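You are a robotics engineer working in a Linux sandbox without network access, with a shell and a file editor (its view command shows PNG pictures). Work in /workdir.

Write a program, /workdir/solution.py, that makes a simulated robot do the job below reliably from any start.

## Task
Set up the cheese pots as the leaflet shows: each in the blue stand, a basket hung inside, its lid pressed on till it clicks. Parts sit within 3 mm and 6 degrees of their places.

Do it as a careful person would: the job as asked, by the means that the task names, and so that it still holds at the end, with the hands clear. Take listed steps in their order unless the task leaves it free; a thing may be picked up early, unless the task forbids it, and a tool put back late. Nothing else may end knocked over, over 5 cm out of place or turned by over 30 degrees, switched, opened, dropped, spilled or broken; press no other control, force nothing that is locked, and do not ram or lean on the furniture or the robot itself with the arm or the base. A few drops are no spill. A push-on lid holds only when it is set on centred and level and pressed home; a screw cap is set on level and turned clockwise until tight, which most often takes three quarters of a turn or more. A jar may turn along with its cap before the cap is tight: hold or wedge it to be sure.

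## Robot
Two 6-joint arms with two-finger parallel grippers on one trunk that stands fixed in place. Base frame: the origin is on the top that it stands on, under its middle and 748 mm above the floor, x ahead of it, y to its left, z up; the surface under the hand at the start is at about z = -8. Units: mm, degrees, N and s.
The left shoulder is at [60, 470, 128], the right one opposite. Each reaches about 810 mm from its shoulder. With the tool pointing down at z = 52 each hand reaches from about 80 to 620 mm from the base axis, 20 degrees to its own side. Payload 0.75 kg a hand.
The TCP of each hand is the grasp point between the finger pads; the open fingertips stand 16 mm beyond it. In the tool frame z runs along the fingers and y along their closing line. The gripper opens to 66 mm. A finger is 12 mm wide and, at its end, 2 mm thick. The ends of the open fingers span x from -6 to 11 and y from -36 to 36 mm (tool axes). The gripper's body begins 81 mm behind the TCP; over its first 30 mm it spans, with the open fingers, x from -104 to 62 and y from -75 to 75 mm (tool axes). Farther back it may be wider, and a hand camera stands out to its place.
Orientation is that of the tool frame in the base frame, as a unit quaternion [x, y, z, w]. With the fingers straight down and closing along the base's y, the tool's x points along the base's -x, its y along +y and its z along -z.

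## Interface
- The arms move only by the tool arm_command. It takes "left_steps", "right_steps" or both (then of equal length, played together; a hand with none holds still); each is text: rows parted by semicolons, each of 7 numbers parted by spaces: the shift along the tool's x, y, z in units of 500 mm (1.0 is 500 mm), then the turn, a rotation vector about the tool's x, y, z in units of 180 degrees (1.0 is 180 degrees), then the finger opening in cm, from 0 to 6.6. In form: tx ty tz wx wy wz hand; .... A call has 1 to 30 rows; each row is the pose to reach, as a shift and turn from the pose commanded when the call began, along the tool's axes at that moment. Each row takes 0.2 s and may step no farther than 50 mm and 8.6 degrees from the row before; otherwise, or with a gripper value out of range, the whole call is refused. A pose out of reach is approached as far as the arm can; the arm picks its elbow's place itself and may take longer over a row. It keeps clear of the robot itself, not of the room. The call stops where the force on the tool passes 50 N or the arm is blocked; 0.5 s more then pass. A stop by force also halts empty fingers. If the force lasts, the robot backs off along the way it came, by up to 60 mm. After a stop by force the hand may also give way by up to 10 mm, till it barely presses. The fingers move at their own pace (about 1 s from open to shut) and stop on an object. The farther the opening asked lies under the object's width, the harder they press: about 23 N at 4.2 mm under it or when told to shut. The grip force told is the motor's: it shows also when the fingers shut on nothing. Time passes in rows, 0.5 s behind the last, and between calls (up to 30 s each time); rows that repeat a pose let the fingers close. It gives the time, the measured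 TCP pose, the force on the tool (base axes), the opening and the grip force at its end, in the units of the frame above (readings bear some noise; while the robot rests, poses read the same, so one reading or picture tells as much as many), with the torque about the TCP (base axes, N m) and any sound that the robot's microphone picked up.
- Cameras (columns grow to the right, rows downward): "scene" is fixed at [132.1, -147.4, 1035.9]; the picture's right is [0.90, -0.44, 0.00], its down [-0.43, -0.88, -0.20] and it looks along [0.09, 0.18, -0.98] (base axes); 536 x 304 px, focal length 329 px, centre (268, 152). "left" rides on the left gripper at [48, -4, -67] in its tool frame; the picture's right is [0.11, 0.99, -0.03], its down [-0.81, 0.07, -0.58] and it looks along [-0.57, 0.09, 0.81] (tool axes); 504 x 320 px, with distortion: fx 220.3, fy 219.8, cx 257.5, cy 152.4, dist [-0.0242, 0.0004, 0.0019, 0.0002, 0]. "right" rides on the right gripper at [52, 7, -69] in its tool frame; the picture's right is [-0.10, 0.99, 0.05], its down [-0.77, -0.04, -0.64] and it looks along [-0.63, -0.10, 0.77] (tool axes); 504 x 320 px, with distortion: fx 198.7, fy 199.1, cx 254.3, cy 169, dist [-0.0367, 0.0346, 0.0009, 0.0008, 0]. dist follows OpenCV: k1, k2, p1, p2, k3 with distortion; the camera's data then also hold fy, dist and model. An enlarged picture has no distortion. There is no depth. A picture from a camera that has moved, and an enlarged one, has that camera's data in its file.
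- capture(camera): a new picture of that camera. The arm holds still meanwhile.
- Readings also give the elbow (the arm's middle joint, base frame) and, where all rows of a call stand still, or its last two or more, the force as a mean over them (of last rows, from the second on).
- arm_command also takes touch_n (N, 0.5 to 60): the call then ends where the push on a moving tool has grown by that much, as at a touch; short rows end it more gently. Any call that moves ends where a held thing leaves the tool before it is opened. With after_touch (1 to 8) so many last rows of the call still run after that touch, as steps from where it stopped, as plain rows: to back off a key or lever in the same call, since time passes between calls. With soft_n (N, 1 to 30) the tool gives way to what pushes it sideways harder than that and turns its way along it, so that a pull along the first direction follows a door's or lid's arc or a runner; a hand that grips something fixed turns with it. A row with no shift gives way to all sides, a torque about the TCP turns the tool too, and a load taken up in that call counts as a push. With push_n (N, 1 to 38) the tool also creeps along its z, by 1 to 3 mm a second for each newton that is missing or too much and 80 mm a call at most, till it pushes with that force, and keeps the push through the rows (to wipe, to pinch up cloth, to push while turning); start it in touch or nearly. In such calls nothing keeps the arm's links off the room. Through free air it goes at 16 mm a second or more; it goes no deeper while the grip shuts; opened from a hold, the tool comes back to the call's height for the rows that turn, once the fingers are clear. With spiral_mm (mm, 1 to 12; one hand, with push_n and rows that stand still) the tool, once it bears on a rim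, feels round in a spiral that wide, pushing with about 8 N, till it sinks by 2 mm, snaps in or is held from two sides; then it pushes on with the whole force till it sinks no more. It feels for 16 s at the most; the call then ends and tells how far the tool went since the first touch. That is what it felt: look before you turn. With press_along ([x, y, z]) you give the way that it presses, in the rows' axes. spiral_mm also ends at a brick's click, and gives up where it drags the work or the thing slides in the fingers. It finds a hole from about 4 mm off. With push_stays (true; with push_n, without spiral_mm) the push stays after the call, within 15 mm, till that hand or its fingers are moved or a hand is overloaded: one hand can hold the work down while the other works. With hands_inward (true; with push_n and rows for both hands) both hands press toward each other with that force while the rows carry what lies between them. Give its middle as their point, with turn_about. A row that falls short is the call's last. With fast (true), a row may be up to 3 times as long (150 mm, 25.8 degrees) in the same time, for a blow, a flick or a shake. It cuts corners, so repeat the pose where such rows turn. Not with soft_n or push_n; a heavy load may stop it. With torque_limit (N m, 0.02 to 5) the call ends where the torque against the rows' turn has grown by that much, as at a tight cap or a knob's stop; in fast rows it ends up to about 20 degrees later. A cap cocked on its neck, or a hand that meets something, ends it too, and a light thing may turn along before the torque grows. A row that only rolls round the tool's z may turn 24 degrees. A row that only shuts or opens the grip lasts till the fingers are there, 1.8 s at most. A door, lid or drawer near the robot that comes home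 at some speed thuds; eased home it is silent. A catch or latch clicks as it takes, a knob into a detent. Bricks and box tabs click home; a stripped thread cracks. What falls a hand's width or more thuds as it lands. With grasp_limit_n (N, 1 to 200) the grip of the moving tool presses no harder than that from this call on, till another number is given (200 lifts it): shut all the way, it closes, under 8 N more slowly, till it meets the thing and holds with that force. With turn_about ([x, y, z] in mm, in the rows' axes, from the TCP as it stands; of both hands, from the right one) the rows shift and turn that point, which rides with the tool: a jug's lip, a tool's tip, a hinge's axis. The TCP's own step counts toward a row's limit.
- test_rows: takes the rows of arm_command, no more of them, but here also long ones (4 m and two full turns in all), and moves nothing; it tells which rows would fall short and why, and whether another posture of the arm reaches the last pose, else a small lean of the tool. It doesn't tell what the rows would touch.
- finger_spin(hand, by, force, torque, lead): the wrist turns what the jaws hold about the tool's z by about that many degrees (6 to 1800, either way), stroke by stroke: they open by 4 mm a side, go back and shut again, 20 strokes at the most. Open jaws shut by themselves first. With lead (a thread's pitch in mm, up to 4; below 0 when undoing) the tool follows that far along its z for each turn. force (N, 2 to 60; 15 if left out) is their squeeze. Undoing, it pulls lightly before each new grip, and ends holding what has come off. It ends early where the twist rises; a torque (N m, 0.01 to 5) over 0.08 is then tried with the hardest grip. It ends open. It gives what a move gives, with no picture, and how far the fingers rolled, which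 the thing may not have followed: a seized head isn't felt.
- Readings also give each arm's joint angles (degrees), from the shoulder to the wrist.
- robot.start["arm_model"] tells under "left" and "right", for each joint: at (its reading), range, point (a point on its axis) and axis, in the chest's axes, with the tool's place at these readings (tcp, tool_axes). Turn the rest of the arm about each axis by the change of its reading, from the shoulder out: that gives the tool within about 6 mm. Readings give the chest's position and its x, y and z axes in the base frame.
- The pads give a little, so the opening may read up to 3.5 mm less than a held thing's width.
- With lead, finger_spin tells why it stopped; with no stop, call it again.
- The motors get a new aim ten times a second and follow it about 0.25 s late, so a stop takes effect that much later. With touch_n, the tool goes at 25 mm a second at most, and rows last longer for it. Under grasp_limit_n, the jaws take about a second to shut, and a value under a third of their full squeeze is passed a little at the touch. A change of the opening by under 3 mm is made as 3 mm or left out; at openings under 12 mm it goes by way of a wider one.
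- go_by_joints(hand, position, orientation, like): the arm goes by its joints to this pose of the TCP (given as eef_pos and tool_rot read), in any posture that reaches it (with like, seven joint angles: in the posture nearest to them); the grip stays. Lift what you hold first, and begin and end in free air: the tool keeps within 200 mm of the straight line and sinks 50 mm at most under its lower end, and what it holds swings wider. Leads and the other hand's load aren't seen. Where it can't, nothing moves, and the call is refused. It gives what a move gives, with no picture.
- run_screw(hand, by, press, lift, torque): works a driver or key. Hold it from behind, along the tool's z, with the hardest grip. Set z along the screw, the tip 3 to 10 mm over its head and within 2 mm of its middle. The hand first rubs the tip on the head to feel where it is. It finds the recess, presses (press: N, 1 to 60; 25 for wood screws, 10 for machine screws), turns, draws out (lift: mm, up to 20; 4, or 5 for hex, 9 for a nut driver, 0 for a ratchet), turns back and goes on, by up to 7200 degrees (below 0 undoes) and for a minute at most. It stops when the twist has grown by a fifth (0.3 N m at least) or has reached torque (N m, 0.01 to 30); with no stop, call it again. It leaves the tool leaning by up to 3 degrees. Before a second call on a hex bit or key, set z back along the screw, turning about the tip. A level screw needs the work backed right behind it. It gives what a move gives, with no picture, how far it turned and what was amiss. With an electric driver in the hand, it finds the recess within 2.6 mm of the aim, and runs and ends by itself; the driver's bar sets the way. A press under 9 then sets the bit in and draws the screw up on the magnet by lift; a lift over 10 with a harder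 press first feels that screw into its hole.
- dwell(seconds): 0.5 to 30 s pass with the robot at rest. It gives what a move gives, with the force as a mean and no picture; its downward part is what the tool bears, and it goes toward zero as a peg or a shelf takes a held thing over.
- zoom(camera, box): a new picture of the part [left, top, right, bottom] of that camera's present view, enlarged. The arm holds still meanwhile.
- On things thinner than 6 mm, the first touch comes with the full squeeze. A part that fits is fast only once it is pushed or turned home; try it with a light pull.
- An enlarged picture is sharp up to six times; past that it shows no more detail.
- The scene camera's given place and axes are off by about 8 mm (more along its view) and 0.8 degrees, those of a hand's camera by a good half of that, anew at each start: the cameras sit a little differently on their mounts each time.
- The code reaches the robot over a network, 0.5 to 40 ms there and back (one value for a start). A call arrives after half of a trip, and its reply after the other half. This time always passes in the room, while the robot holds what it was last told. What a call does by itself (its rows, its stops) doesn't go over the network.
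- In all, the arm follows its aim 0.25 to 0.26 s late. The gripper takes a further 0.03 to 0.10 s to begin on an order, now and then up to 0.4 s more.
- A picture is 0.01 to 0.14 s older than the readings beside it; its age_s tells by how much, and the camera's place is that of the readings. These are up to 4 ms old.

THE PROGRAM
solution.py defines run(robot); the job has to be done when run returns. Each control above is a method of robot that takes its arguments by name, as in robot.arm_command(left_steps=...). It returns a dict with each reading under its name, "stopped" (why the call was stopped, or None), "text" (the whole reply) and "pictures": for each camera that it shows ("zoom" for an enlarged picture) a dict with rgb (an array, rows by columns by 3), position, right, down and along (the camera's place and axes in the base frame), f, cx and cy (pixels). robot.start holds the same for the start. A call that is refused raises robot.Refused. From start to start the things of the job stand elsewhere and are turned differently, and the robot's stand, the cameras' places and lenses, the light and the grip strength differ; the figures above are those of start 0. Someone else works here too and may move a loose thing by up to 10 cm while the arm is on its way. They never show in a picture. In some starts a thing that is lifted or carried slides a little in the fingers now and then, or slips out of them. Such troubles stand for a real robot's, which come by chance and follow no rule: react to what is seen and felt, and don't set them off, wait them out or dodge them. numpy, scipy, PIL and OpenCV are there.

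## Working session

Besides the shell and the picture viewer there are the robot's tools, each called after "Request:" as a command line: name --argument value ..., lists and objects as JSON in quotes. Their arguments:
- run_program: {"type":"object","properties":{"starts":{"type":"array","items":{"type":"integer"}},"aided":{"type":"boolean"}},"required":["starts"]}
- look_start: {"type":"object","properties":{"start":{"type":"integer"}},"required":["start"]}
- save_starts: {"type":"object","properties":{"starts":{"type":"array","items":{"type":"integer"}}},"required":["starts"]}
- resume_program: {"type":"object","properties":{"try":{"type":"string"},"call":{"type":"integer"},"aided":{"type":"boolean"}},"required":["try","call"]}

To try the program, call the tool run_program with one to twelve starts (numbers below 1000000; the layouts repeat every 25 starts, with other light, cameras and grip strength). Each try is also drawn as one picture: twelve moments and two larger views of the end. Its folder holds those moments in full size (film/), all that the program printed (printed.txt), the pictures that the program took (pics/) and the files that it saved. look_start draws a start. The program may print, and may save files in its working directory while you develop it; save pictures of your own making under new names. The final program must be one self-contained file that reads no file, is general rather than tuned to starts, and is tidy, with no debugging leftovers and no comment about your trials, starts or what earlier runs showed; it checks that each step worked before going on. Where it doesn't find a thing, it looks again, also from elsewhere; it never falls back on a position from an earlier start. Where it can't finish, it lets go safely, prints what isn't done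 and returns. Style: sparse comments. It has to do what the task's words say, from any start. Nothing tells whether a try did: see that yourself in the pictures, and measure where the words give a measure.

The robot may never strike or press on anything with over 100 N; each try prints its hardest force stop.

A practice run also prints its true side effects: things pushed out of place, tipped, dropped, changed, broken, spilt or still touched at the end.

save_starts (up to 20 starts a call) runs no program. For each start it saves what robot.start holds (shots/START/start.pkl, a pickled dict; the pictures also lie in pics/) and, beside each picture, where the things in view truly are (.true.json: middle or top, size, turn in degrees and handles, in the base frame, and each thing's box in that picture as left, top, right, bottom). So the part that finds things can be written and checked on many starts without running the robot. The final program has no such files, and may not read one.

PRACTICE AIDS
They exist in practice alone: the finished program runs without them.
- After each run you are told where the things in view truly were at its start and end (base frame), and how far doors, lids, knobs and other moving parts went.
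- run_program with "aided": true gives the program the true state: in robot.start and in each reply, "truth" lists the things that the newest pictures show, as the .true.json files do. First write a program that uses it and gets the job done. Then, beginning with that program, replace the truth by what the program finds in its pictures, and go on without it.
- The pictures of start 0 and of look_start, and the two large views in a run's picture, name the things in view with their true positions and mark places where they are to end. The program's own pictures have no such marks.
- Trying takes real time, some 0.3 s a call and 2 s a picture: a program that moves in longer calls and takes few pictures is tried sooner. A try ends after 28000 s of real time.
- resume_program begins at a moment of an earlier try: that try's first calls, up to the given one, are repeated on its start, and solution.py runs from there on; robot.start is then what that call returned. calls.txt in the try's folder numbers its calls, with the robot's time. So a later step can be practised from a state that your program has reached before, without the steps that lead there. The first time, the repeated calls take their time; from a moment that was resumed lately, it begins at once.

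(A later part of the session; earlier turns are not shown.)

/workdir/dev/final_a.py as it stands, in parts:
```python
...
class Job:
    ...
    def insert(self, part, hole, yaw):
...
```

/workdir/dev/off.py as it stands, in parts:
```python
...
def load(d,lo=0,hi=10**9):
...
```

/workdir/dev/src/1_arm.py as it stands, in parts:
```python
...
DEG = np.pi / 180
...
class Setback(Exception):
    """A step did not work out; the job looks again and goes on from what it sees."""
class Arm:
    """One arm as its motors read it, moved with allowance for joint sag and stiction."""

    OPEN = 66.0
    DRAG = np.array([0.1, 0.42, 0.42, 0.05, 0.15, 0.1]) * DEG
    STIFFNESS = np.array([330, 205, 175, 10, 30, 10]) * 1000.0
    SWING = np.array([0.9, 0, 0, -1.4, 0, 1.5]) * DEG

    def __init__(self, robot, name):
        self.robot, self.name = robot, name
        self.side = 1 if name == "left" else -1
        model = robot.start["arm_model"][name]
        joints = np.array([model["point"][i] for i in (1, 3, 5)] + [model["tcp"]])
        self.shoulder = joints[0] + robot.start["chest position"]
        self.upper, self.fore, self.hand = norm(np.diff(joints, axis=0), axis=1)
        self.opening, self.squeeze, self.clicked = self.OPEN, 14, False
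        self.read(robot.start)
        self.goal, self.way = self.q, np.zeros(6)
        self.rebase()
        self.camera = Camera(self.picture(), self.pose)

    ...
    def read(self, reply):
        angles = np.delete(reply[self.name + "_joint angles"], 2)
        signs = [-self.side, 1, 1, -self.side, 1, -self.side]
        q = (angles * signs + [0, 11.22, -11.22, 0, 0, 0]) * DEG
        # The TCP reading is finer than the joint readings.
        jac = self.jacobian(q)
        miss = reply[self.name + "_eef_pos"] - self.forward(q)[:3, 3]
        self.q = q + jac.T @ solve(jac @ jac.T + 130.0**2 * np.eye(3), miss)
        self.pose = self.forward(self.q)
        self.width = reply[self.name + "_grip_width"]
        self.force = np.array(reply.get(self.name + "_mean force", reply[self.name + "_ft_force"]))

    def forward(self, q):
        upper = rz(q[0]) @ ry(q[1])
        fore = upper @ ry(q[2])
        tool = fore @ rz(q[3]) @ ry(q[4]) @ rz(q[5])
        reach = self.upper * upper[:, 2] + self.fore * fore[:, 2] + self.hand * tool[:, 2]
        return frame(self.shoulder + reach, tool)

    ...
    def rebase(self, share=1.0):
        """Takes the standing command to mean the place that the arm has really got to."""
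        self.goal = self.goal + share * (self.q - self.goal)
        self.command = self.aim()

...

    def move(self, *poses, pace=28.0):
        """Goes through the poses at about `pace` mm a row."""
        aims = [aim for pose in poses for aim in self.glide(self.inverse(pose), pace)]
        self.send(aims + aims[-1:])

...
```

View /workdir/runs/028_start115/film.png

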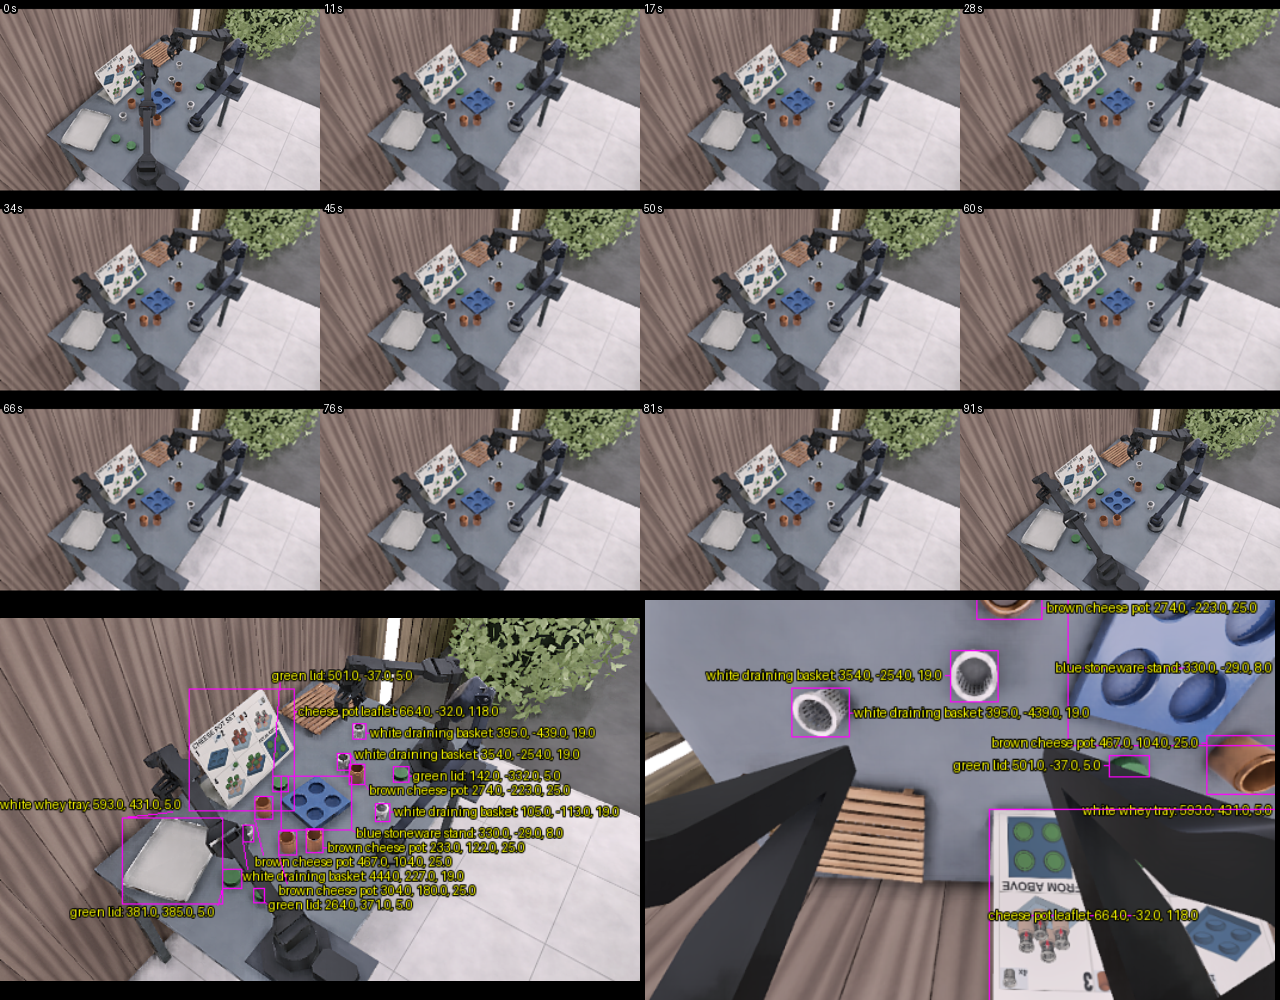

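```bash
cd /workdir/dev && cat src/6_job.py; ls ../runs/028_start115/film
```

```text
class Job:
    """Works through the leaflet's steps: all pots, then all baskets, then all lids."""

    PARK = (0, 220, 220, 0)
    SURVEY = [(5, 240, 260, -15), (55, 240, 260, -15), (105, 240, 260, -15), (90, 240, 270, 20),
              (65, 260, 270, 22), (42, 260, 270, 20), (12, 240, 270, 15)]
    ROUND = [(200, 250), (-20, 200), (150, 20), (330, 0), (480, 120), (480, 330), (400, 520), (200, 520)]

    def __init__(self, robot):
        self.arms = [Arm(robot, name) for name in ("left", "right")]
        self.world = World(self.arms)
        self.planner = Planner(self.world, self.arms)
        self.active, self.surveyed = self.arms[0], False
        self.clues, self.searches = [], dict.fromkeys(PIECES, 0)
        self.clicked, self.redone, self.reviewed = set(), set(), set()

    def loose(self, kind, sure=True):
        return [body for body in self.world.bodies if body.kind == kind and not body.parent and body.sure == sure]

    def seated(self, *kinds):
        return [body for body in self.world.bodies if body.kind in kinds and body.parent is self.world.stand]

    def vacant(self, kind):
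        return sorted(set(range(len(HOLES))) - {part.hole for part in self.seated(kind)})

    def missing(self, kind):
        return len(self.loose(kind)) < len(self.vacant(kind))

    def held(self, arm):
        return [body for body in self.world.bodies if body.parent is arm]

    def nearest(self, point):
        return min(self.arms, key=lambda arm: norm(point - arm.shoulder) - 60 * (arm is self.active))

    def forget(self, part):
        self.clues.append(self.world.centre(part))
        self.world.bodies = [body for body in self.world.bodies if body is not part]

    def travel(self, arm, pose):
        world = self.world
        if self.active is not arm:
            self.park()
        self.active = arm
        load = [np.pad(apply(inv(world.tool(arm)), world.shell(part)), ((0, 0), (0, 1))) for part in self.held(arm)]
        path = self.planner.path(arm, world.tool(arm, arm.goal), pose, load)
        arm.move(*(world.reading(arm, pose) for pose in path), pace=12 if load else 28)

    def park(self):
        self.travel(self.active, vantage(self.active, *self.PARK))

    def view(self, arm):
        return View(arm, arm.picture()["rgb"])

    def look(self, arm, target=None):
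        """Takes a picture and learns from it; it is a setback if the target is not where it was."""
        world, view = self.world, self.view(arm)
        for part in self.held(arm):
            if arm.empty:
                raise Setback(f"the {part.kind} slipped out")
            world.loosen(part, [1, 0.1, 1.5, 0.2, 1.5, 0])
        snap(self, view)
        seen = world.observe(view)
        for part in set(self.held(arm)) - set(seen):
            world.follow(view, part, [5, 0.3, 8, 1, 8, 0])
        note(self, view)
        if target is world.stand and target not in seen and not world.follow(view, target, [5, 5, 0, 0, 0, 3]):
            target.sure = False
            raise Setback("the stand is not where it was")
        if target not in (None, world.stand, *seen) and (target.share > 0.25 or target not in world.bodies):
            self.forget(target)
            raise Setback(f"the {target.kind} is not where it was")
        return view

    def peer(self, arm, point, *stance):
        self.travel(arm, self.planner.lookout(arm, point, *stance))
        return self.look(arm)

    def find_stand(self, arm, near, anew):
        views = []
        for stance in ((150, 230), (70, 170), (110, 260, 110), (110, 260, -110), (30, 260)):
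            self.travel(arm, self.planner.lookout(arm, near, *stance))
            views.append(self.view(arm))
            if len(views) > 1 and self.world.find_stand(views, anew):
                self.world.admit(self.world.stand, 3)
                self.planner.vouch(self.world.stand)
                return views
        raise Setback("the stand is not in sight")

    def survey(self):
        """Looks over the whole table with both hands, and maps it starting from the stand."""
        world, views = self.world, []
        for arm in self.arms:
            arm.move(raised(arm.pose, max(0, 200 - arm.pose[2, 3])), vantage(arm, *self.PARK))
        for arm in self.arms:
            for spot in self.SURVEY:
                arm.move(vantage(arm, *spot))
                views.append(self.view(arm))
            arm.camera.calibrate(views[-len(self.SURVEY):])
        spots = [(-score, pose[:3, 3]) for view in views
                 for score, pose in view.spot("stand", world.tool(view.arm, view.q), 1.0)]
        _, near = cheapest(spots + [(0, np.array([260.0, 0, 0]))])
        for arm in self.arms:
            views += self.find_stand(arm, near, anew=not world.bodies)
        for view in sorted(views, key=lambda view: -world.visible(view, world.stand)[1]):
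            world.observe(view)
            note(self, view)
        for kind in PIECES:
            for part in sorted(self.loose(kind, sure=False), key=lambda body: -body.trust)[:len(HOLES)]:
                if part.trust > 1:
                    self.planner.vouch(part)
        self.surveyed = True

    def inspect(self, kind, point):
        """Looks closely from three sides at what may be a part, and takes it in if it is one."""
        world, arm = self.world, self.nearest(point)
        dbg('INSPECT', kind, point)
        views = [self.peer(arm, point, *stance) for stance in ((80, 150), (0, 170, 100), (0, 170, -100))]
        world.bodies = [body for body in world.bodies if body.sure or world.beside(body, point) > 20]
        blobs = [blob for blob in world.blobs(views, kind) if norm((blob - point)[:2]) < 70]
        part = world.locate(views, kind, [point, *blobs[:1]])
        if part and not any(body.kind == kind and norm(world.centre(body) - world.centre(part)) < 15
                            for body in world.bodies if body.sure):
            world.admit(part, 3)
            self.planner.vouch(part)
            dbg('FOUND', kind, world.centre(part), world.pose(part)[:3, 2], 'true', truly(kind, world.centre(part)))

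    def search(self, kind):
        """Looks for missing parts: first where one was last known, then all over the table."""
        world, tried = self.world, []
        stations = [(self.nearest(clue), clue, aside) for aside in (0, 130, -130) for clue in self.clues[::-1]]
        stations += [(arm, np.array([x, arm.side * y, 0]), (0, 90, -90)[self.searches[kind] % 3])
                     for arm in self.arms for x, y in self.ROUND]
        self.searches[kind] += 1
        for station in [None, *stations]:
            leads = []
            if station:
                view = self.peer(*station[:2], 110, 230, station[2])
                blobs = [blob for blob in world.blobs([view], kind)
                         if self.planner.overhang(blob[None], 0) < 100 and abs(blob[1]) < 630]
                dbg('blobs', kind, *blobs)
                leads = [world.centre(part) for blob in blobs[:3]
                         if (part := world.locate([view], kind, [blob], 10 * self.searches[kind]))]
            for point in [world.centre(part) for part in self.loose(kind, sure=False)] + leads:
                if self.missing(kind) and sum(norm((point - old)[:2]) < 35 for old in tried) < 2:
                    tried.append(point)
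                    self.inspect(kind, point)
            if not self.missing(kind):
                self.clues, self.searches[kind] = [], 0
                return

    def align(self, arm, target, aim, tolerance):
        """Settles where `aim()` wants the tool, looking at the target each time; gives what is left to go."""
        for attempt in range(6):
            arm.settle(self.world.reading(arm, aim()), 0.7 if attempt else 0.85)
            self.look(arm, target)
            pose = aim()
            miss = apply(pose, PINCH) - apply(self.world.tool(arm), PINCH)
            dbg('align', attempt, miss @ rz(bearing(pose[:3, 1]) - np.pi / 2), 'read', (self.world.reading(arm, pose) - arm.pose)[:3, 3])
            if abs(miss @ pose[:3, 1]) < tolerance * (1 + 0.1 * attempt) and norm(miss[:2]) < 2.5:
                break
        arm.rebase()
        return miss

    def pick(self, part, hold):
        world, planner, arm, kind = self.world, self.planner, hold.arm, part.kind
        start, pose = world.centre(part), world.pose(part)
        top = start[2] + abs(pose[2, 2]) * world.scale * HEIGHT[kind] / 2 + 20 * norm(pose[:2, 2])
        depth = top + 15 - apply(hold.pose, PINCH)[2]
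        width = 2 * world.scale * RADIUS[kind]
        self.clues = [start]
        self.travel(arm, raised(hold.pose, depth + 35))
        self.look(arm, part)
        miss = self.align(arm, part, lambda: frame(world.centre(part) - start + depth * UP) @ hold.pose,
                          np.clip((arm.OPEN - width) / 4, 0.5, 1.5))
        others = planner.obstacles([part, world.stand, *self.seated(*PIECES)])
        if planner.clearance(*planner.balls(arm, hold.pose), others) < -4:
            raise Setback(f"something has come to stand beside the {kind}")
        planner.failed.append(hold.pose)
        arm.shift(miss - depth * UP, 5)
        dbg('down', (inv(world.tool(arm)) @ frame(world.centre(part) - start) @ hold.pose)[:3, 3], arm.force)
        arm.shut()
        dbg('grip', arm.width, width)
        if not 2 * world.scale * PIECES[kind][0][0][0] - 5 < arm.width < width + 4:
            self.forget(part)
            raise Setback(f"missed the {kind}")
        tool = world.tool(arm)
        pushed = tool[:3, 1] * ((apply(tool, PINCH) - world.centre(part)) @ tool[:3, 1])
        world.put(part, frame(pushed) @ squared(world.pose(part), hold.yaw), [1.5, 0.7, 1.5, 1, 2, 0], arm)
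        arm.shift(UP * 30, 6)
        self.look(arm)
        planner.failed.pop()
        dbg('held', world.state[part.slot], part.support, arm.width)

    def holding(self, part, pose):
        """The tool pose that holds the part at a pose."""
        return pose @ inv(self.world.pose(part)) @ self.world.tool(part.parent)

    def set_down(self, part):
        world, planner, arm = self.world, self.planner, part.parent
        _, pose = planner.berth(part, arm, self.holding(part, np.eye(4)), planner.clearings(part))
        if pose is None:
            raise Setback(f"no room to set the {part.kind} down")
        dbg('SETDOWN', pose[:3, 3], pose[:3, 2], arm.inverse(self.holding(part, pose)) / DEG)
        self.travel(arm, self.holding(part, raised(pose, 35)))
        self.look(arm)
        miss = self.align(arm, None, lambda: self.holding(part, raised(pose, 14)), 3)
        arm.shift(miss - 15 * UP, 3)
        dbg('lowest', world.shell(part)[:, 2].min(), arm.force)
        world.rest(part, pose if pose[2, 2] < 0.7 else frame(pose[:3, 3] * [1, 1, 0]))
        part.shunted = True
        arm.release()
        arm.shift(UP * 60, 7)

    def shunt(self, part):
        """Moves a part to a better spot, or first a neighbour that hems it in."""
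        world = self.world
        options = [(*self.planner.shunt(part), part)]
        for body in world.bodies if options[0][0] > 40 else ():
            if body in self.loose(body.kind) and body not in (part, world.stand) and not body.shunted:
                if (gap := world.beside(body, world.centre(part))) < 65:
                    cost, hold = self.planner.shunt(body)
                    options.append((cost + 35 + gap / 5, hold, body))
        cost, hold, body = cheapest(options)
        dbg('SHUNT', body.kind, world.centre(body), [option[0] for option in options], hold and (hold.arm.name, hold.arm.inverse(hold.pose) / DEG, hold.pose[:3, 2]))
        if hold is None:
            self.forget(part)
            raise Setback(f"no way to take hold of the {part.kind}")
        self.pick(body, hold)
        self.set_down(body)

    def insert(self, part, hole, yaw):
        world, arm, kind = self.world, part.parent, part.kind

        def brink(above=0):
            tops = [apply(world.pose(body), UP * world.scale * HEIGHT[body.kind]) for body in world.stack(hole)]
            middle = world.hole(hole, BRINK[kind])
            return frame([*np.mean(tops or [middle], axis=0)[:2], middle[2] + above], rz(yaw))

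        self.travel(arm, self.holding(part, brink(24)))
        self.look(arm, world.stand)
        dbg('held', world.state[part.slot], part.support, arm.width)
        arm.clicked = False
        for _ in range(4):
            miss = self.align(arm, world.stand, lambda: self.holding(part, brink(8)), 0.8)
            arm.shift(miss - 20 * UP, 3)
            dbg('entry', (world.place(part) - brink()[:3, 3]) @ rz(yaw), arm.force)
            if world.place(part)[2] < brink(-5)[2, 3] or arm.force[2] < 3.5:
                break
            dbg('BLOCKED', (world.place(part) - brink()[:3, 3]) @ rz(yaw), arm.force)
            arm.shift(UP * 20, 6)
            self.look(arm)
        else:
            raise Setback(f"the {kind} does not go in")
        arm.shift(-UP * (world.scale * (BRINK[kind] - SEAT[kind]) - 9), 4)
        dbg('in', (world.place(part) - world.hole(hole, SEAT[kind])) @ rz(yaw), arm.force)
        self.seat(part, hole)
        arm.release()
        arm.shift(UP * 60, 7)
        if kind == "lid" and arm.clicked:
            self.clicked.add(hole)
        self.check(arm, [part])

    def seat(self, part, hole):
        world = self.world
        part.hole = hole
        world.put(part, frame(world.hole(hole, SEAT[part.kind] + 1)), [0.8, 0.8, 1, 1.5, 1.5, 0], world.stand)
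        world.loosen(world.stand, [0.5, 0.5, 0, 0, 0, 0.3])

    def check(self, arm, parts):
        """Makes sure that parts sit in their places, looking from elsewhere if need be."""
        world = self.world
        for stance in (None, (60, 170), (20, 180, 90), (20, 180, -90)):
            if stance:
                point = world.centre(parts[0])
                self.peer(self.nearest(point), point, *stance)
            else:
                self.look(arm, world.stand)
            for part in parts: dbg('placed', part.kind, world.state[part.slot], part.support)
            parts = [part for part in parts if part.share < 0.3 or part.support < 0.65
                     or norm(world.state[part.slot[:3]]) > 3 or norm(world.state[part.slot[3:]]) > 4.5]
            if not parts:
                return
        for part in parts:
            self.forget(part)
        raise Setback(f"a {parts[0].kind} does not sit right")

    def review(self, kind):
        """Looks over the stand to make sure that all parts of a kind still sit right."""
        self.travel(self.active, self.planner.lookout(self.active, self.world.place(self.world.stand), 70, 190))
        for part in self.seated(kind):
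            self.seat(part, part.hole)
        self.check(self.active, self.seated(kind))
        self.reviewed.add(kind)

    def press_home(self, lid):
        """Presses the middle of a lid with the shut fingertips."""
        world, planner = self.world, self.planner
        start = world.centre(lid)
        top = start + UP * (world.scale * HEIGHT["lid"] / 2 + 6)
        _, arm, pose = cheapest((hold.cost + extra + 3 * (arm is not self.active), arm, hold.pose) for arm in self.arms
                                for hold, extra in zip(planner.holds(arm, top, world.stack(lid.hole)), planner.AWKWARD))
        self.travel(arm, raised(pose, 30))
        self.look(arm, world.stand)
        arm.shut()
        miss = self.align(arm, None, lambda: frame(world.centre(lid) - start + 10 * UP) @ pose, 2.5)
        arm.clicked = False
        lid.presses += 1
        try:
            arm.shift(miss - 12 * UP, 3)
            arm.press()
        finally:
            self.clicked |= {lid.hole} if arm.clicked else set()
        arm.shift(UP * 40, 8)
        arm.release()
        dbg('pressed', arm.clicked)
        self.seat(lid, lid.hole)
        self.check(arm, [lid])

    def free_hand(self):
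        """After a setback: sets down what is still held, and lifts the hand clear."""
        arm = self.active
        for part in self.held(arm):
            arm.shut()
            if arm.empty:
                self.forget(part)
                arm.squeeze = min(arm.squeeze + 4, 22)
        if arm.opening < arm.OPEN and not arm.empty and not self.held(arm):
            arm.release()
        if arm.pose[2, 3] < 140:
            arm.shift(UP * 35, 6)
        if self.world.bodies and not self.world.stand.sure:
            self.find_stand(arm, self.world.place(self.world.stand), anew=True)
        for part in self.held(arm):
            self.look(arm)
            self.set_down(part)
        if arm.opening < arm.OPEN:
            arm.release()

    def advance(self, kind):
        """Brings one more part of a kind to its place, or a step nearer to it."""
        world, holes = self.world, self.vacant(kind)
        parts = sorted(self.loose(kind), key=lambda part: -part.trust)[:len(holes)]
        fallen = [part for part in parts if world.pose(part)[2, 2] < 0.7]
        if fallen:
            return self.shunt(fallen[0])
        move = min(self.planner.moves(parts, holes), key=lambda move: (
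            world.place(move.part)[2] < 5, move.cost > Planner.RELAY and move.cost,
            move.hold.arm is not self.active, -move.hold.pose[2, 2]))
        dbg('MOVE', kind, move.cost, world.place(move.part), move.hole, move.hold.arm.name, -lean(-move.hold.pose[:3, 2], move.hold.yaw) / DEG, (move.hold.yaw - bearing(world.place(move.part) - move.hold.arm.shoulder)) / DEG)
        if move.hole is None:
            return self.shunt(move.part)
        self.pick(move.part, move.hold)
        self.insert(move.part, move.hole, move.yaw)

    def step(self):
        """Does what is due next; gives False once nothing more can be done."""
        if not self.surveyed:
            self.survey()
        for kind in PIECES:
            if self.missing(kind) and not self.searches[kind]:
                self.search(kind)
        for lid in self.seated("lid"):
            while lid.hole not in self.clicked and lid.presses < 2:
                self.press_home(lid)
            if lid.hole not in self.clicked | self.redone:
                self.redone.add(lid.hole)
                self.forget(lid)
                raise Setback("a lid did not click")
        for kind in PIECES:
            if self.vacant(kind) and self.loose(kind):
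                self.advance(kind)
                return True
            if self.vacant(kind):
                self.search(kind)
                return self.searches[kind] < 3 or bool(self.loose(kind))
            if kind not in self.reviewed:
                self.review(kind)
        return False

    def run(self):
        setbacks, upset, busy = 0, False, True
        for count in range(100):
            try:
                if upset:
                    self.free_hand()
                    upset = False
                busy = busy and setbacks < 30 and count < 90 and self.step()
                if not busy:
                    self.park()
                    break
            except Setback as setback:
                print("Setback:", setback)
                dbg('SETBACK', setback)
                setbacks, upset = setbacks + 1, True
        undone = [f"{len(self.vacant(kind))} {kind}(s) not in place" for kind in filter(self.vacant, PIECES)]
        if len(self.clicked) < len(HOLES):
            undone.append(f"{len(HOLES) - len(self.clicked)} lid(s) not heard to click")
        print("Not done: " + ", ".join(undone) if undone else "Done: all pots are set up.")
        dbg('END', undone)


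def run(robot):
    Job(robot).run()
00_0s.png
01_11s.png
02_17s.png
03_28s.png
04_34s.png
05_45s.png
06_50s.png
07_60s.png
08_66s.png
09_76s.png
10_81s.png
11_91s.png
```

Request:
save_starts --starts '[115]'

```text
shots/115: start.pkl, pics/000_scene.true.json, pics/000_right.true.json, pics/000_left.true.json
```

```bash
cd /workdir/dev && cat src/5_plan.py && grep -n "def vantage" -A14 src/*.py; python3 - <<'E'
import pickle,glob,numpy as np
np.set_printoptions(precision=1,suppress=True,linewidth=200)
for f in sorted(glob.glob('/workdir/shots/*/start.pkl'),key=lambda s:int(s.split('/')[-2])):
    s=pickle.load(open(f,'rb'))
    print(f.split('/')[-2], np.array(s['left_eef_pos']), np.array(s['left_joint angles']), np.array(s['right_eef_pos']), np.array(s['chest position']), np.array(s['arm_model']['left']['point'][1]))
E
```

```text
PINCH = np.array([1.0, 0.0, 11.0])
PINCH_HEIGHT = {"pot": 41.0, "basket": 45.0, "lid": 13.0}
SEAT = {"pot": 10.3, "basket": 32.3, "lid": 64.3}
BRINK = {"pot": 28.0, "basket": 72.3, "lid": 82.3}

Hold = namedtuple("Hold", "cost arm pose yaw")
Move = namedtuple("Move", "cost part hold hole yaw")


def pinch_pose(point, yaw, pitch):
    """The tool pose that pinches at a point, the fingers leaning by `pitch` toward `yaw`."""
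    return frame(point, rz(yaw) @ ry(np.pi - pitch)) @ frame(-PINCH)


def squared(pose, yaw):
    """A round part's pose once the fingers have shut on it across `yaw`."""
    return frame(pose[:3, 3], rz(yaw) @ ry(lean(pose[:3, 2], yaw)))


def vantage(arm, inward, reach, height, pitch):
    """A tool pose by its bearing and distance from the shoulder; angles in degrees."""
    yaw = -arm.side * inward * DEG
    return frame(arm.shoulder * [1, 1, 0] + reach * heading(yaw) + height * UP, rz(yaw) @ ry(np.pi - pitch * DEG))


class Planner:
    """Chooses holds, places and paths that keep clear of the things on the table."""

    # Balls (x, y, z, radius) round one finger, measured from its pad, and round the gripper's body.
    FINGER = np.array([(1.5, 2, 11, 5), (0.5, 4, 1, 7), (-1, 8, -14, 11), (-5, 12, -35, 18), (-8, 14, -60, 25)])
    HAND = np.array([(52, 0, -76, 22), (40, 0, -105, 25), (0, 50, -105, 28), (0, -50, -105, 28),
                     (-35, 0, -115, 35), (-75, 0, -128, 32), (0, 0, -160, 45), (0, 0, -200, 45)])
    # Angles between the fingers and a part's axis, and what they cost in accuracy.
    SLANTS = np.array([-20, -10, 0, 8, 15, 21, 27, 33, 39, 45]) * DEG
    AWKWARD = 1.6 * (SLANTS / (15 * DEG)) ** 2 + 2 * (SLANTS / (24 * DEG)) ** 6
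    SKEWS = np.array([0, 20, -20, 40, -40, 65, -65, 90, -90]) * DEG
    # Tilts in degrees at which a part may be set down, and their costs.
    RESTS = {0: 0, 10: 2, -10: 2, 20: 8, -20: 8, 90: 25, -90: 25, 180: 60}
    RELAY = 25

    def __init__(self, world, arms):
        self.world, self.arms = world, arms
        self.ground, self.failed = [(0, 0)], []

    def vouch(self, body):
        """Counts a thing as real, and so the table round it as free of the leaflet."""
        body.sure = True
        x, y, _ = self.world.centre(body)
        self.ground.append((x + (140 if body.kind == "stand" else 40), y))

    def obstacles(self, skip=()):
        """Columns of: whether square, pose from the world, radius and height."""
        world = self.world
        posts = [(0, 0, 5000, 0), (0, 0, 52, 45), (0, 0, 34, 900), (-50, 0, 34, 900)]
        posts += [(*arm.shoulder[:2], *size) for arm in self.arms for size in ((62, 90), (50, 170))]
        shapes = [(False, frame([-x, -y, 100]), radius, height + 100) for x, y, radius, height in posts]
        shapes += [(b is world.stand, inv(world.pose(b)), world.scale * RADIUS[b.kind], world.scale * HEIGHT[b.kind])
                   for b in world.bodies if b not in skip and not isinstance(b.parent, Arm)]
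        return [np.array(column) for column in zip(*shapes)]

    def balls(self, arm, pose, load=()):
        finger = self.FINGER + [0, arm.OPEN / 2, 0, 0]
        own = np.vstack([finger, finger * [1, -1, 1, 1], self.HAND, *load])
        q = arm.inverse(pose)
        forearm = np.outer([60, 120, 180], rz(q[0]) @ ry(q[1] + q[2]) @ -UP) + apply(pose, [0, 0, -arm.hand])
        return np.vstack([apply(pose, own[:, :3]), forearm]), np.r_[own[:, 3], 35, 35, 35]

    @staticmethod
    def clearance(centres, radii, obstacles):
        square, back, radius, height = obstacles
        local = np.einsum("kij,nj->nki", back[:, :3, :3], centres) + back[:, :3, 3]
        across = np.where(square, spread("stand", local), spread("pot", local)) - radius
        along = abs(local[..., 2] - height / 2) - height / 2
        return np.min(np.hypot(across.clip(0), along.clip(0)).min(axis=1) - radii)

    def overhang(self, centres, radii):
        """How far balls reach toward the leaflet, which leans back somewhere beyond the things found."""
        limit = max(x - 0.3 * abs(y - centres[0, 1]) for x, y in self.ground)
        return np.max(centres[:, 0] - 0.5 * centres[:, 2] + 1.1 * radii) - max(limit, 280)

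    def cost(self, arm, point, yaw, pitch, obstacles):
        """How risky it is to pinch at a point in this way."""
        pose = pinch_pose(point, yaw, pitch)
        if abs(pitch) > 56 * DEG or not (arm.reaches(pose) and arm.reaches(raised(pose, 135 - point[2]))):
            return np.inf
        balls = self.balls(arm, pose)
        gap = self.clearance(*balls, obstacles)
        if gap < -2:
            return np.inf
        skew = abs(wrapped(yaw - bearing(point - arm.shoulder)))
        failures = sum(norm((pose - old)[:3, 3]) < 20 and norm((pose - old)[:3, :3]) < 0.4 for old in self.failed)
        return ((pitch / (30 * DEG)) ** 2 + skew / (30 * DEG) + max(0, 10 - gap) ** 2 / 3
                + max(0, self.overhang(*balls) + 12) / 5 + 4 * failures**2)

    def holds(self, arm, point, skip, axis=UP, slants=SLANTS):
        """For each slant, the best way to pinch a part with this axis at a point."""
        obstacles = self.obstacles(skip)
        yaws = [*(bearing(point - arm.shoulder) + self.SKEWS), bearing(axis), bearing(-axis)]
        if self.world.beside(self.world.stand, point) < -60:
            yaws += [*(bearing(self.world.pose(self.world.stand)[:, 0]) + np.arange(4) * 90 * DEG)]
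        ways = [[(yaw, wrapped(slant - lean(axis, yaw))) for yaw in yaws if abs(axis @ rz(yaw)[:, 1]) < 0.08]
                for slant in slants]
        return [cheapest(Hold(self.cost(arm, point, *way, obstacles), arm, pinch_pose(point, *way), way[0])
                         for way in choice) for choice in ways]

    def moves(self, parts, holes):
        """The easiest way to share loose parts among open holes; a move without a hole goes by the table."""
        world, kind, options = self.world, parts[0].kind, {}
        grip = UP * world.scale * PINCH_HEIGHT[kind]
        for arm in self.arms:
            puts = {hole: self.holds(arm, world.hole(hole, SEAT[kind]) + grip, world.stack(hole)) for hole in holes}
            for part in parts:
                pose = world.pose(part)
                # A part that is askew in its place stays with that place: it may be fast to the others there.
                own = [hole for hole in holes if norm(pose[:3, 3] - world.hole(hole, SEAT[kind])) < 35]
                picks = self.holds(arm, apply(pose, grip), [part, *world.stack(*own)], pose[:3, 2])
                for hole in holes:
                    foreign = 500 * (hole not in (own or holes))
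                    options.setdefault((part, hole), []).extend(
                        Move(extra + pick.cost + put.cost + foreign, part, pick, hole, put.yaw)
                        for extra, pick, put in zip(self.AWKWARD, picks, puts[hole]))
        for (part, _), moves in options.items():
            pick = cheapest(move.hold for move in moves)
            moves.append(Move(min(pick.cost + self.RELAY + 200 * part.shunted, 400), part, pick, None, None))
        return min(([cheapest(options[pair]) for pair in zip(parts, order)] for order in itertools.permutations(holes)),
                   key=lambda moves: sum(move.cost for move in moves))

    def clearings(self, part):
        """Free spots on the table with their costs; the best have room and suit both arms."""
        obstacles = [column[1:] for column in self.obstacles([part])]
        found = []
        for x, y in itertools.product(range(80, 441, 30), range(-330, 331, 30)):
            spot = np.array([[x, y, 0.0]])
            room = min(self.clearance(spot, 30, obstacles), 15 - self.overhang(spot, 30))
            far = max(norm((spot[0] - arm.shoulder)[:2]) for arm in self.arms)
            if room > 15:
                found.append(((max(0, 45 - room) / 10) ** 2 + max(0, far - 520) / 25, spot[0]))
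        return sorted(found, key=lambda option: option[0])

    def berth(self, part, arm, grip, clearings, limit=np.inf):
        """The cost and pose of the best place to set down a part; `grip` is the tool's pose on the part."""
        obstacles, best = self.obstacles([part]), (limit, None)
        for (tilt, extra), (price, spot), skew in itertools.product(self.RESTS.items(), clearings, self.SKEWS[:5]):
            pitch = wrapped(-lean(-grip[:3, 2], 0) - tilt * DEG)
            if extra + price + (pitch / (30 * DEG)) ** 2 >= best[0] or abs(pitch) > 56 * DEG:
                continue
            yaw = bearing(spot - arm.shoulder) + skew
            axes = rz(yaw) @ ry(tilt * DEG)
            shell = self.world.scale * hull(part.kind) @ axes.T
            pose = frame(spot - [*(shell.min(axis=0) + shell.max(axis=0))[:2] / 2, shell[:, 2].min()], axes)
            cost = extra + price + self.cost(arm, apply(pose @ grip, PINCH), yaw, pitch, obstacles)
            if abs(tilt) == 90:
                cost += self.cost(arm, spot + UP * pose[2, 3], yaw, -tilt / 2 * DEG, obstacles)
            best = cheapest([best, (cost, pose)])
        return best

    def shunt(self, part):
        """The cost and hold of the best way to move a part to a free spot, turning it toward upright."""
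        world, clearings = self.world, self.clearings(part)
        pose = world.pose(part)
        points = [apply(pose, UP * world.scale * PINCH_HEIGHT[part.kind]), world.centre(part) + 8 * UP]
        if pose[2, 2] < 0.7:
            points.append(apply(pose, UP * world.scale * HEIGHT[part.kind] * 0.38))
        holds = [(hold.cost + extra, hold) for point, extra in zip(points, (0, 20, 2)) for arm in self.arms
                 for hold in self.holds(arm, point, [part], pose[:3, 2], np.arange(-180, 180, 7.5) * DEG)]
        best = np.inf, None
        for cost, hold in sorted(holds, key=lambda option: option[0]):
            if cost < best[0]:
                grip = inv(squared(pose, hold.yaw)) @ hold.pose
                more, place = self.berth(part, hold.arm, grip, clearings, best[0] - cost)
                best = best if place is None else (cost + more, hold)
        return best

    def lookout(self, arm, point, back=130, height=230, aside=0):
        """A safe pose from which the camera looks down on a point."""
        offset = (point - arm.shoulder)[:2]
        inward = (aside / max(norm(offset), 250) - arm.side * bearing(offset)) / DEG
        for reach in np.arange(np.clip(norm(offset) - back, 200, 480), 180, -15):
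            pitch = np.arctan2(norm(offset) - reach + 50, height + 70) / DEG - (18 if aside else 26)
            pose = vantage(arm, inward, reach, height, np.clip(pitch, -18, 25))
            balls = self.balls(arm, pose)
            if arm.reaches(pose) and self.clearance(*balls, self.obstacles()) > 25 and self.overhang(*balls) < -10:
                break
        return pose

    def path(self, arm, start, end, load=()):
        """Poses that lead up, across and down, as low as is safe and round the camera mast."""
        def sidestep(pose, front, tuck):
            poses, offset = [pose], (pose[:3, 3] - arm.shoulder) * [1, 1, 0]
            if norm(offset) > 420 and pose[0, 3] < front:
                poses.append(frame([front - pose[0, 3], 0, 0]) @ pose)
                offset[0] += front - pose[0, 3]
            if norm(offset) > tuck:
                poses.append(frame(offset * (tuck / norm(offset) - 1)) @ poses[-1])
            return poses

        obstacles, options = self.obstacles(), []
        for tuck, front, rise in itertools.product((900, 340, 250), (0, 140), range(0, 121, 15)):
            height = max(start[2, 3], end[2, 3]) + rise
            out, back = (sidestep(raised(pose, height - pose[2, 3]), front, tuck) for pose in (start, end))
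            corners = out + back[::-1]
            joints = [arm.inverse(pose) for pose in corners]
            gaps = [self.clearance(*self.balls(arm, arm.forward(arm.between(a, b, share)), load), obstacles)
                    for a, b in zip(joints, joints[1:]) for share in np.linspace(0, 1, 24)]
            options.append((round(max(0, 14 - min(gaps)) / 2), corners, min(gaps)))
            if options[-1][0] == 0:
                break
        dbg('path gap', cheapest(options)[2], len(options))
        poses = [start, *cheapest(options)[1], end]
        return [b for a, b in zip(poses, poses[1:]) if norm(a - b) > 1e-6]
src/5_plan.py:22:def vantage(arm, inward, reach, height, pitch):
src/5_plan.py-23-    """A tool pose by its bearing and distance from the shoulder; angles in degrees."""
src/5_plan.py-24-    yaw = -arm.side * inward * DEG
src/5_plan.py-25-    return frame(arm.shoulder * [1, 1, 0] + reach * heading(yaw) + height * UP, rz(yaw) @ ry(np.pi - pitch * DEG))
src/5_plan.py-26-
src/5_plan.py-27-
src/5_plan.py-28-class Planner:
src/5_plan.py-29-    """Chooses holds, places and paths that keep clear of the things on the table."""
src/5_plan.py-30-
src/5_plan.py-31-    # Balls (x, y, z, radius) round one finger, measured from its pad, and round the gripper's body.
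src/5_plan.py-32-    FINGER = np.array([(1.5, 2, 11, 5), (0.5, 4, 1, 7), (-1, 8, -14, 11), (-5, 12, -35, 18), (-8, 14, -60, 25)])
src/5_plan.py-33-    HAND = np.array([(52, 0, -76, 22), (40, 0, -105, 25), (0, 50, -105, 28), (0, -50, -105, 28),
src/5_plan.py-34-                     (-35, 0, -115, 35), (-75, 0, -128, 32), (0, 0, -160, 45), (0, 0, -200, 45)])
src/5_plan.py-35-    # Angles between the fingers and a part's axis, and what they cost in accuracy.
src/5_plan.py-36-    SLANTS = np.array([-20, -10, 0, 8, 15, 21, 27, 33, 39, 45]) * DEG
0 [323.3 142.2 266.4] [ 51.2  14.3   0.   63.8   0.1 103.3  50.9] [ 318.1 -152.7  230.2] [  0.    0.1 127.9] [ 60. 470.   0.]
1 [335.4 108.3 206.7] [52.7 20.4  0.  66.2  0.  94.8 52.3] [ 288.8 -204.6  303. ] [  0.    0.1 128.1] [ 60. 470.   0.]
2 [327.4 130.5 212.3] [51.7 15.3  0.  72.7  0.1 93.2 51.3] [ 325.3 -135.9  265. ] [ -0.  -0. 128.] [ 60. 470.   0.]
3 [282.6  59.4 266. ] [ 61.5  26.6   0.   44.7   0.1 110.1  61.1] [ 262.6 -116.9  208.1] [ -0.   -0.2 127.9] [ 60. 470.   0.]
4 [286.7  10.7 209.6] [ 63.7  36.7   0.   38.6   0.1 106.2  63.2] [ 393.7 -468.1  202.3] [ -0.1   0.2 128.1] [ 60. 470.   0.]
5 [287.3   2.4 209.8] [ 64.1  40.2   0.   32.2   0.1 109.1  63.5] [ 363.  -369.9  286. ] [ -0.2  -0.1 127.9] [ 60. 470.   0.]
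6 [322.6 142.3 228.7] [51.3 12.9  0.  73.   0.  95.3 50.9] [ 308.8 -171.2  245.7] [ -0.1  -0.2 127.8] [ 60. 470.   0.]
7 [359.7 210.6 207.3] [40.8  8.1  0.  83.7  0.1 89.5 40.5] [ 335.1 -103.7  207. ] [ -0.   0. 128.] [ 60. 470.   0.]
8 [345.8  67.2 232.1] [ 54.6  32.1   0.   42.1   0.1 107.1  54.2] [ 351.6 -330.2  252.6] [ -0.    0.  128.1] [ 60. 470.   0.]
9 [225.9 469.7 129.4] [  0.5 -53.3   0.  150.9  -0.4  60.8   0.1] [ 222.3 -470.7  124.2] [  0.1   0.  128. ] [ 60. 470.   0.]
10 [396.3 470.  278.7] [  0.   -3.    0.   83.8  -0.1 100.3  -0.1] [ 334.7 -463.   284.9] [ -0.1   0.  127.9] [ 60. 470.   0.]
11 [335.2 110.6 229. ] [52.5 20.3  0.  62.   0.1 99.  52.1] [ 334.  -108.7  204.7] [ -0.1  -0.1 128.1] [ 60. 470.   0.]
12 [339.   94.9 203.7] [53.3 23.3  0.  62.2  0.  96.  52.9] [ 315.1 -158.5  273.6] [  0.   -0.2 127.9] [ 60. 470.   0.]
13 [328.1 129.1 211. ] [51.8 15.6  0.  72.5  0.  93.2 51.3] [ 323.1 -141.4  232.2] [  0.1  -0.1 128. ] [ 60. 470.   0.]
14 [395.4 468.4 258. ] [ 0.3 -3.6  0.  88.4 -0.1 96.4  0.2] [ 293.1 -340.   265.4] [  0.   -0.  127.9] [ 60. 470.   0.]
15 [286.4  16.3 207.3] [ 63.5  34.6   0.   42.7   0.1 104.2  62.8] [ 343.8 -296.8  210.5] [ -0.1  -0.3 128. ] [ 60. 470.   0.]
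16 [287.   -3.5 207.4] [ 64.4  42.7   0.   28.1   0.1 110.7  63.8] [ 333.1 -383.4  266.6] [  0.1  -0.1 128. ] [ 60. 470.   0.]
17 [283.8  47.6 262.4] [ 62.1  30.    0.   39.7   0.  111.7  61.6] [ 297.5 -191.2  302. ] [ -0.   -0.1 128. ] [ 60. 470.   0.]
18 [339.3  96.5 237.3] [ 53.2  24.1   0.   54.4   0.  102.8  52.8] [ 296.7 -192.3  288.6] [ -0.2   0.1 128.1] [ 60. 470.   0.]
19 [339.1  93.8 208.4] [53.5 23.6  0.  60.9 -0.1 96.9 52.9] [ 296.7 -193.5  301.8] [  0.1  -0.1 128. ] [ 60. 470.   0.]
20 [395.4 468.5 268.3] [ 0.3 -3.3  0.  86.1 -0.1 98.5  0.2] [ 346.  -450.9  276.6] [  0.1  -0.2 128.1] [ 60. 470.   0.]
21 [348.   49.6 206. ] [ 55.6  35.3   0.   41.7   0.  104.4  55. ] [ 400.4 -267.6  208.1] [  0.    0.1 128.3] [ 60. 470.   0.]
22 [367.  199.4 212.6] [41.4 10.5  0.  79.4  0.  91.3 41.1] [ 329.5 -123.1  212.1] [ -0.1   0.  128.1] [ 60. 470.   0.]
23 [286.8  13.7 203.7] [ 63.6  35.2   0.   42.4   0.1 103.8  63. ] [ 303.4 -288.7  312.3] [  0.    0.1 128. ] [ 60. 470.   0.]
24 [330.3 122.6 208.7] [52.1 17.1  0.  70.8  0.1 93.4 51.8] [ 319.3 -148.2  210. ] [ -0.  -0. 128.] [ 60. 470.   0.]
115 [351.4  22.5 205.3] [ 56.9  52.2   0.   10.    0.  119.2  56.4] [ 330.4 -255.2  277.8] [ -0.   -0.1 128. ] [ 60. 470.   0.]
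```

View /workdir/runs/028_start115/film/01_11s.png

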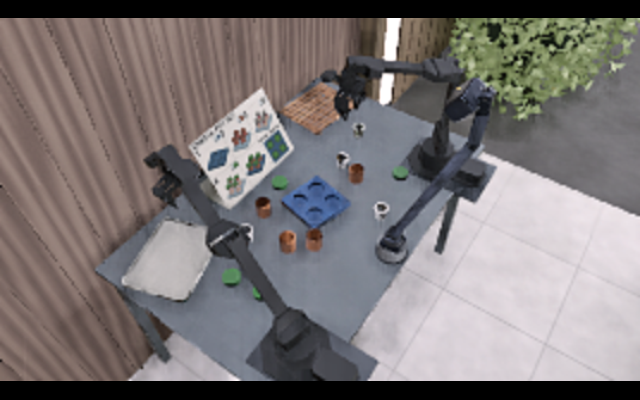

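```bash
cd /workdir/dev
cat ed.py | head -30; cat mk.sh; python3 - <<'E'
import pickle,numpy as np
s=pickle.load(open('/workdir/shots/115/start.pkl','rb'))
print(s['arm_model']['left']['range'], s['arm_model']['left']['at'], s['left_tool_rot'])
E
python3 - <<'E'
p='/workdir/dev/src/1_arm.py'
t=open(p).read()
t=t.replace('''        self.side = 1 if name == "left" else -1
''','''        self.side = 1 if name == "left" else -1
        self.signs = np.array([-self.side, 1, 1, -self.side, 1, -self.side])
''')
t=t.replace('''        angles = np.delete(reply[self.name + "_joint angles"], 2)
        signs = [-self.side, 1, 1, -self.side, 1, -self.side]
        q = (angles * signs + [0, 11.22, -11.22, 0, 0, 0]) * DEG
''','''        q = np.delete(reply[self.name + "_joint angles"], 2) * self.signs * DEG + self.CRANK
''')
t=t.replace('''    OPEN = 66.0
''','''    OPEN = 66.0
    CRANK = np.array([0, 11.22, -11.22, 0, 0, 0]) * DEG
''')
t=t.replace('''    def move(self, *poses, pace=28.0):
        """Goes through the poses at about `pace` mm a row."""
''','''    def flex(self):
        """Bends a straight elbow by its joints, which rows cannot do; the hand comes up and inward."""
        q = self.q + np.array([0, -27, 40, 0, -13, 0]) * DEG
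        pose = self.forward(q)
        try:
            self.read(self.robot.go_by_joints(
                hand=self.name, position=pose[:3, 3].tolist(),
                orientation=Rotation.from_matrix(pose[:3, :3]).as_quat().tolist(),
                like=np.insert((q - self.CRANK) * self.signs / DEG, 2, 0).tolist()))
        except self.robot.Refused as refusal:
            raise Setback(f"refused: {refusal}") from refusal
        self.way = np.zeros(6)
        self.rebase()

    def move(self, *poses, pace=28.0):
        """Goes through the poses at about `pace` mm a row."""
        if self.q[2] < 5 * DEG:
            self.flex()
''')
open(p,'w').write(t)
E
./mk.sh hooks.py rec.py; cat hooks.py rec.py | head -120; cat an10.py
```

```text
def sub(p,*pairs):
    p='/workdir/dev/'+p; s=open(p).read()
    for a,b in zip(pairs[::2],pairs[1::2]):
        assert a in s,(p,a); s=s.replace(a,b)
    open(p,'w').write(s)
def span(p,a,b,new):
    p='/workdir/dev/'+p; s=open(p).read(); i=s.index(a); j=s.index(b,i) if b else len(s); open(p,'w').write(s[:i]+new+s[j:])
#!/bin/bash
cd /workdir/dev; cat src/*.py "$@" > ../solution.py; python3 -m py_compile ../solution.py
[[-175.0, 175.0], [-104.0, 70.0], [0.0, 0.0], [2.0, 178.0], [-175.0, 175.0], [-105.0, 126.0], [-175.0, 175.0]] [56.93, 52.16, 0.0, 10.01, 0.04, 119.2, 56.38] [0.005, 1.0, 0.01, -0.006]

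def snap(job,view):
    W=job.world; _SNAP.setdefault('looks',{})[len(_REC)]=dict(arm=view.arm.name,mount=view.camera.mount.copy(),cast=view.camera.cast,before=_pic(W,view))
def _pic(W,view): return dict(scale=W.scale,tool=W.tool(view.arm,view.q),bodies=[(b.kind,W.pose(b),b.support,b.share,b.trust,type(b.parent).__name__) for b in W.bodies],pix=[(b.kind,view.camera.project(apply(inv(W.tool(view.arm,view.q))@W.pose(b),W.scale*W.visible(view,b)[0][:,:3])).astype(np.float32)) for b in W.bodies])
def note(job,view):
    W=job.world
    if len(_REC) in _SNAP.get('looks',{}): _SNAP['looks'][len(_REC)]['after']=_pic(W,view)
    dbg('  look',view.arm.name[0],'%.3f %.1f'%tuple(W.state[:2]),W.state[W.play[view.arm]].round(1),' '.join('%s%s%d/%d'%(b.kind[0],{'Arm':'^','Body':'_'}.get(type(b.parent).__name__,''),b.support*100,b.share*10) for b in W.bodies if b.support))
def truly(kind,p):
    T=[t for t in ROBOT.truth or [] if t['name'].split()[-1]==kind]
    t=T and min(T,key=lambda t:norm(np.array(t['centre'][:2])-p[:2]))
    return t and (t['centre'],t['tilt'])


# ---- development recorder (not part of the final program)
import pickle as _pickle, traceback as _tb
np.set_printoptions(precision=2,suppress=True,linewidth=220)
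_REC=[]; _LOG=[]; _SNAP={}
def dbg(*a): _LOG.append('[%d] '%len(_REC)+' '.join(('%.2f'%x if isinstance(x,float) else str(x)) for x in a))
class _Rec:
    def __init__(s,robot): s._r=robot; s.start=robot.start; s.Refused=robot.Refused; s.truth=robot.start.get('truth')
    def __getattr__(s,n):
        def call(**k):
            r=getattr(s._r,n)(**k); s.truth=r.get('truth') or s.truth
            _REC.append((n,k,{**r,'pictures':{c:{a:b for a,b in p.items() if a!='rgb'} for c,p in r['pictures'].items()}}))
            odd={a:b for a,b in r.items() if b and not a.startswith(('left_','right_','chest','left joints','right joints')) and a not in('text','clock','truth','pictures','taken','stops so far')}
            if odd: dbg('REPLY',odd)
            return r
        return call
_run=run
def run(robot):
    global ROBOT
    ROBOT=_Rec(robot)
    try: _run(ROBOT)
    except Exception: dbg(_tb.format_exc()); print(_tb.format_exc()[-600:]); raise
    finally:
        _pickle.dump(({**robot.start,'pictures':{}},_REC,_SNAP),open('rec.pkl','wb')); open('dbg.txt','w').write('\n'.join(_LOG)+'\n')
import pickle,glob,sys,numpy as np,re,collections
tot=collections.Counter()
for d in sorted(sum([glob.glob('../runs/'+p) for p in sys.argv[1:]],[])):
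    st,rec,snap=pickle.load(open(d+'/rec.pkl','rb')); S=None; L=[(int(m[1]),m[2]) for m in re.finditer(r'^\[(\d+)\] +(.*)',open(d+'/dbg.txt').read(),re.M)]
    for i,(n,k,r) in enumerate(rec):
        for t in r.get('truth') or [] if n=='capture' else []:
            if 'stand' in t['name']:
                p=np.array(t['centre'][:2])
                if S is not None and (p!=S[1]).any():
                    ev=[s for c,s in L if S[0]<c<=i+1 and s.split()[0] in('in','entry','press','grip','BLOCKED','DROP')]; mv=[s for c,s in L if c<i+1 and s[:4]=='MOVE'][-1].split()
                    tot[mv[1],ev[-1].split()[0] if ev else '']+=np.hypot(*(p-S[1]))
                    if np.hypot(*(p-S[1]))>1.2: print(d[8:],S[0],i+1,p-S[1],mv[1],mv[-3:],re.sub(' +',' ',' '.join(ev[-2:]))[:130])
                S=i+1,p
print({k:round(v) for k,v in tot.items()})
```

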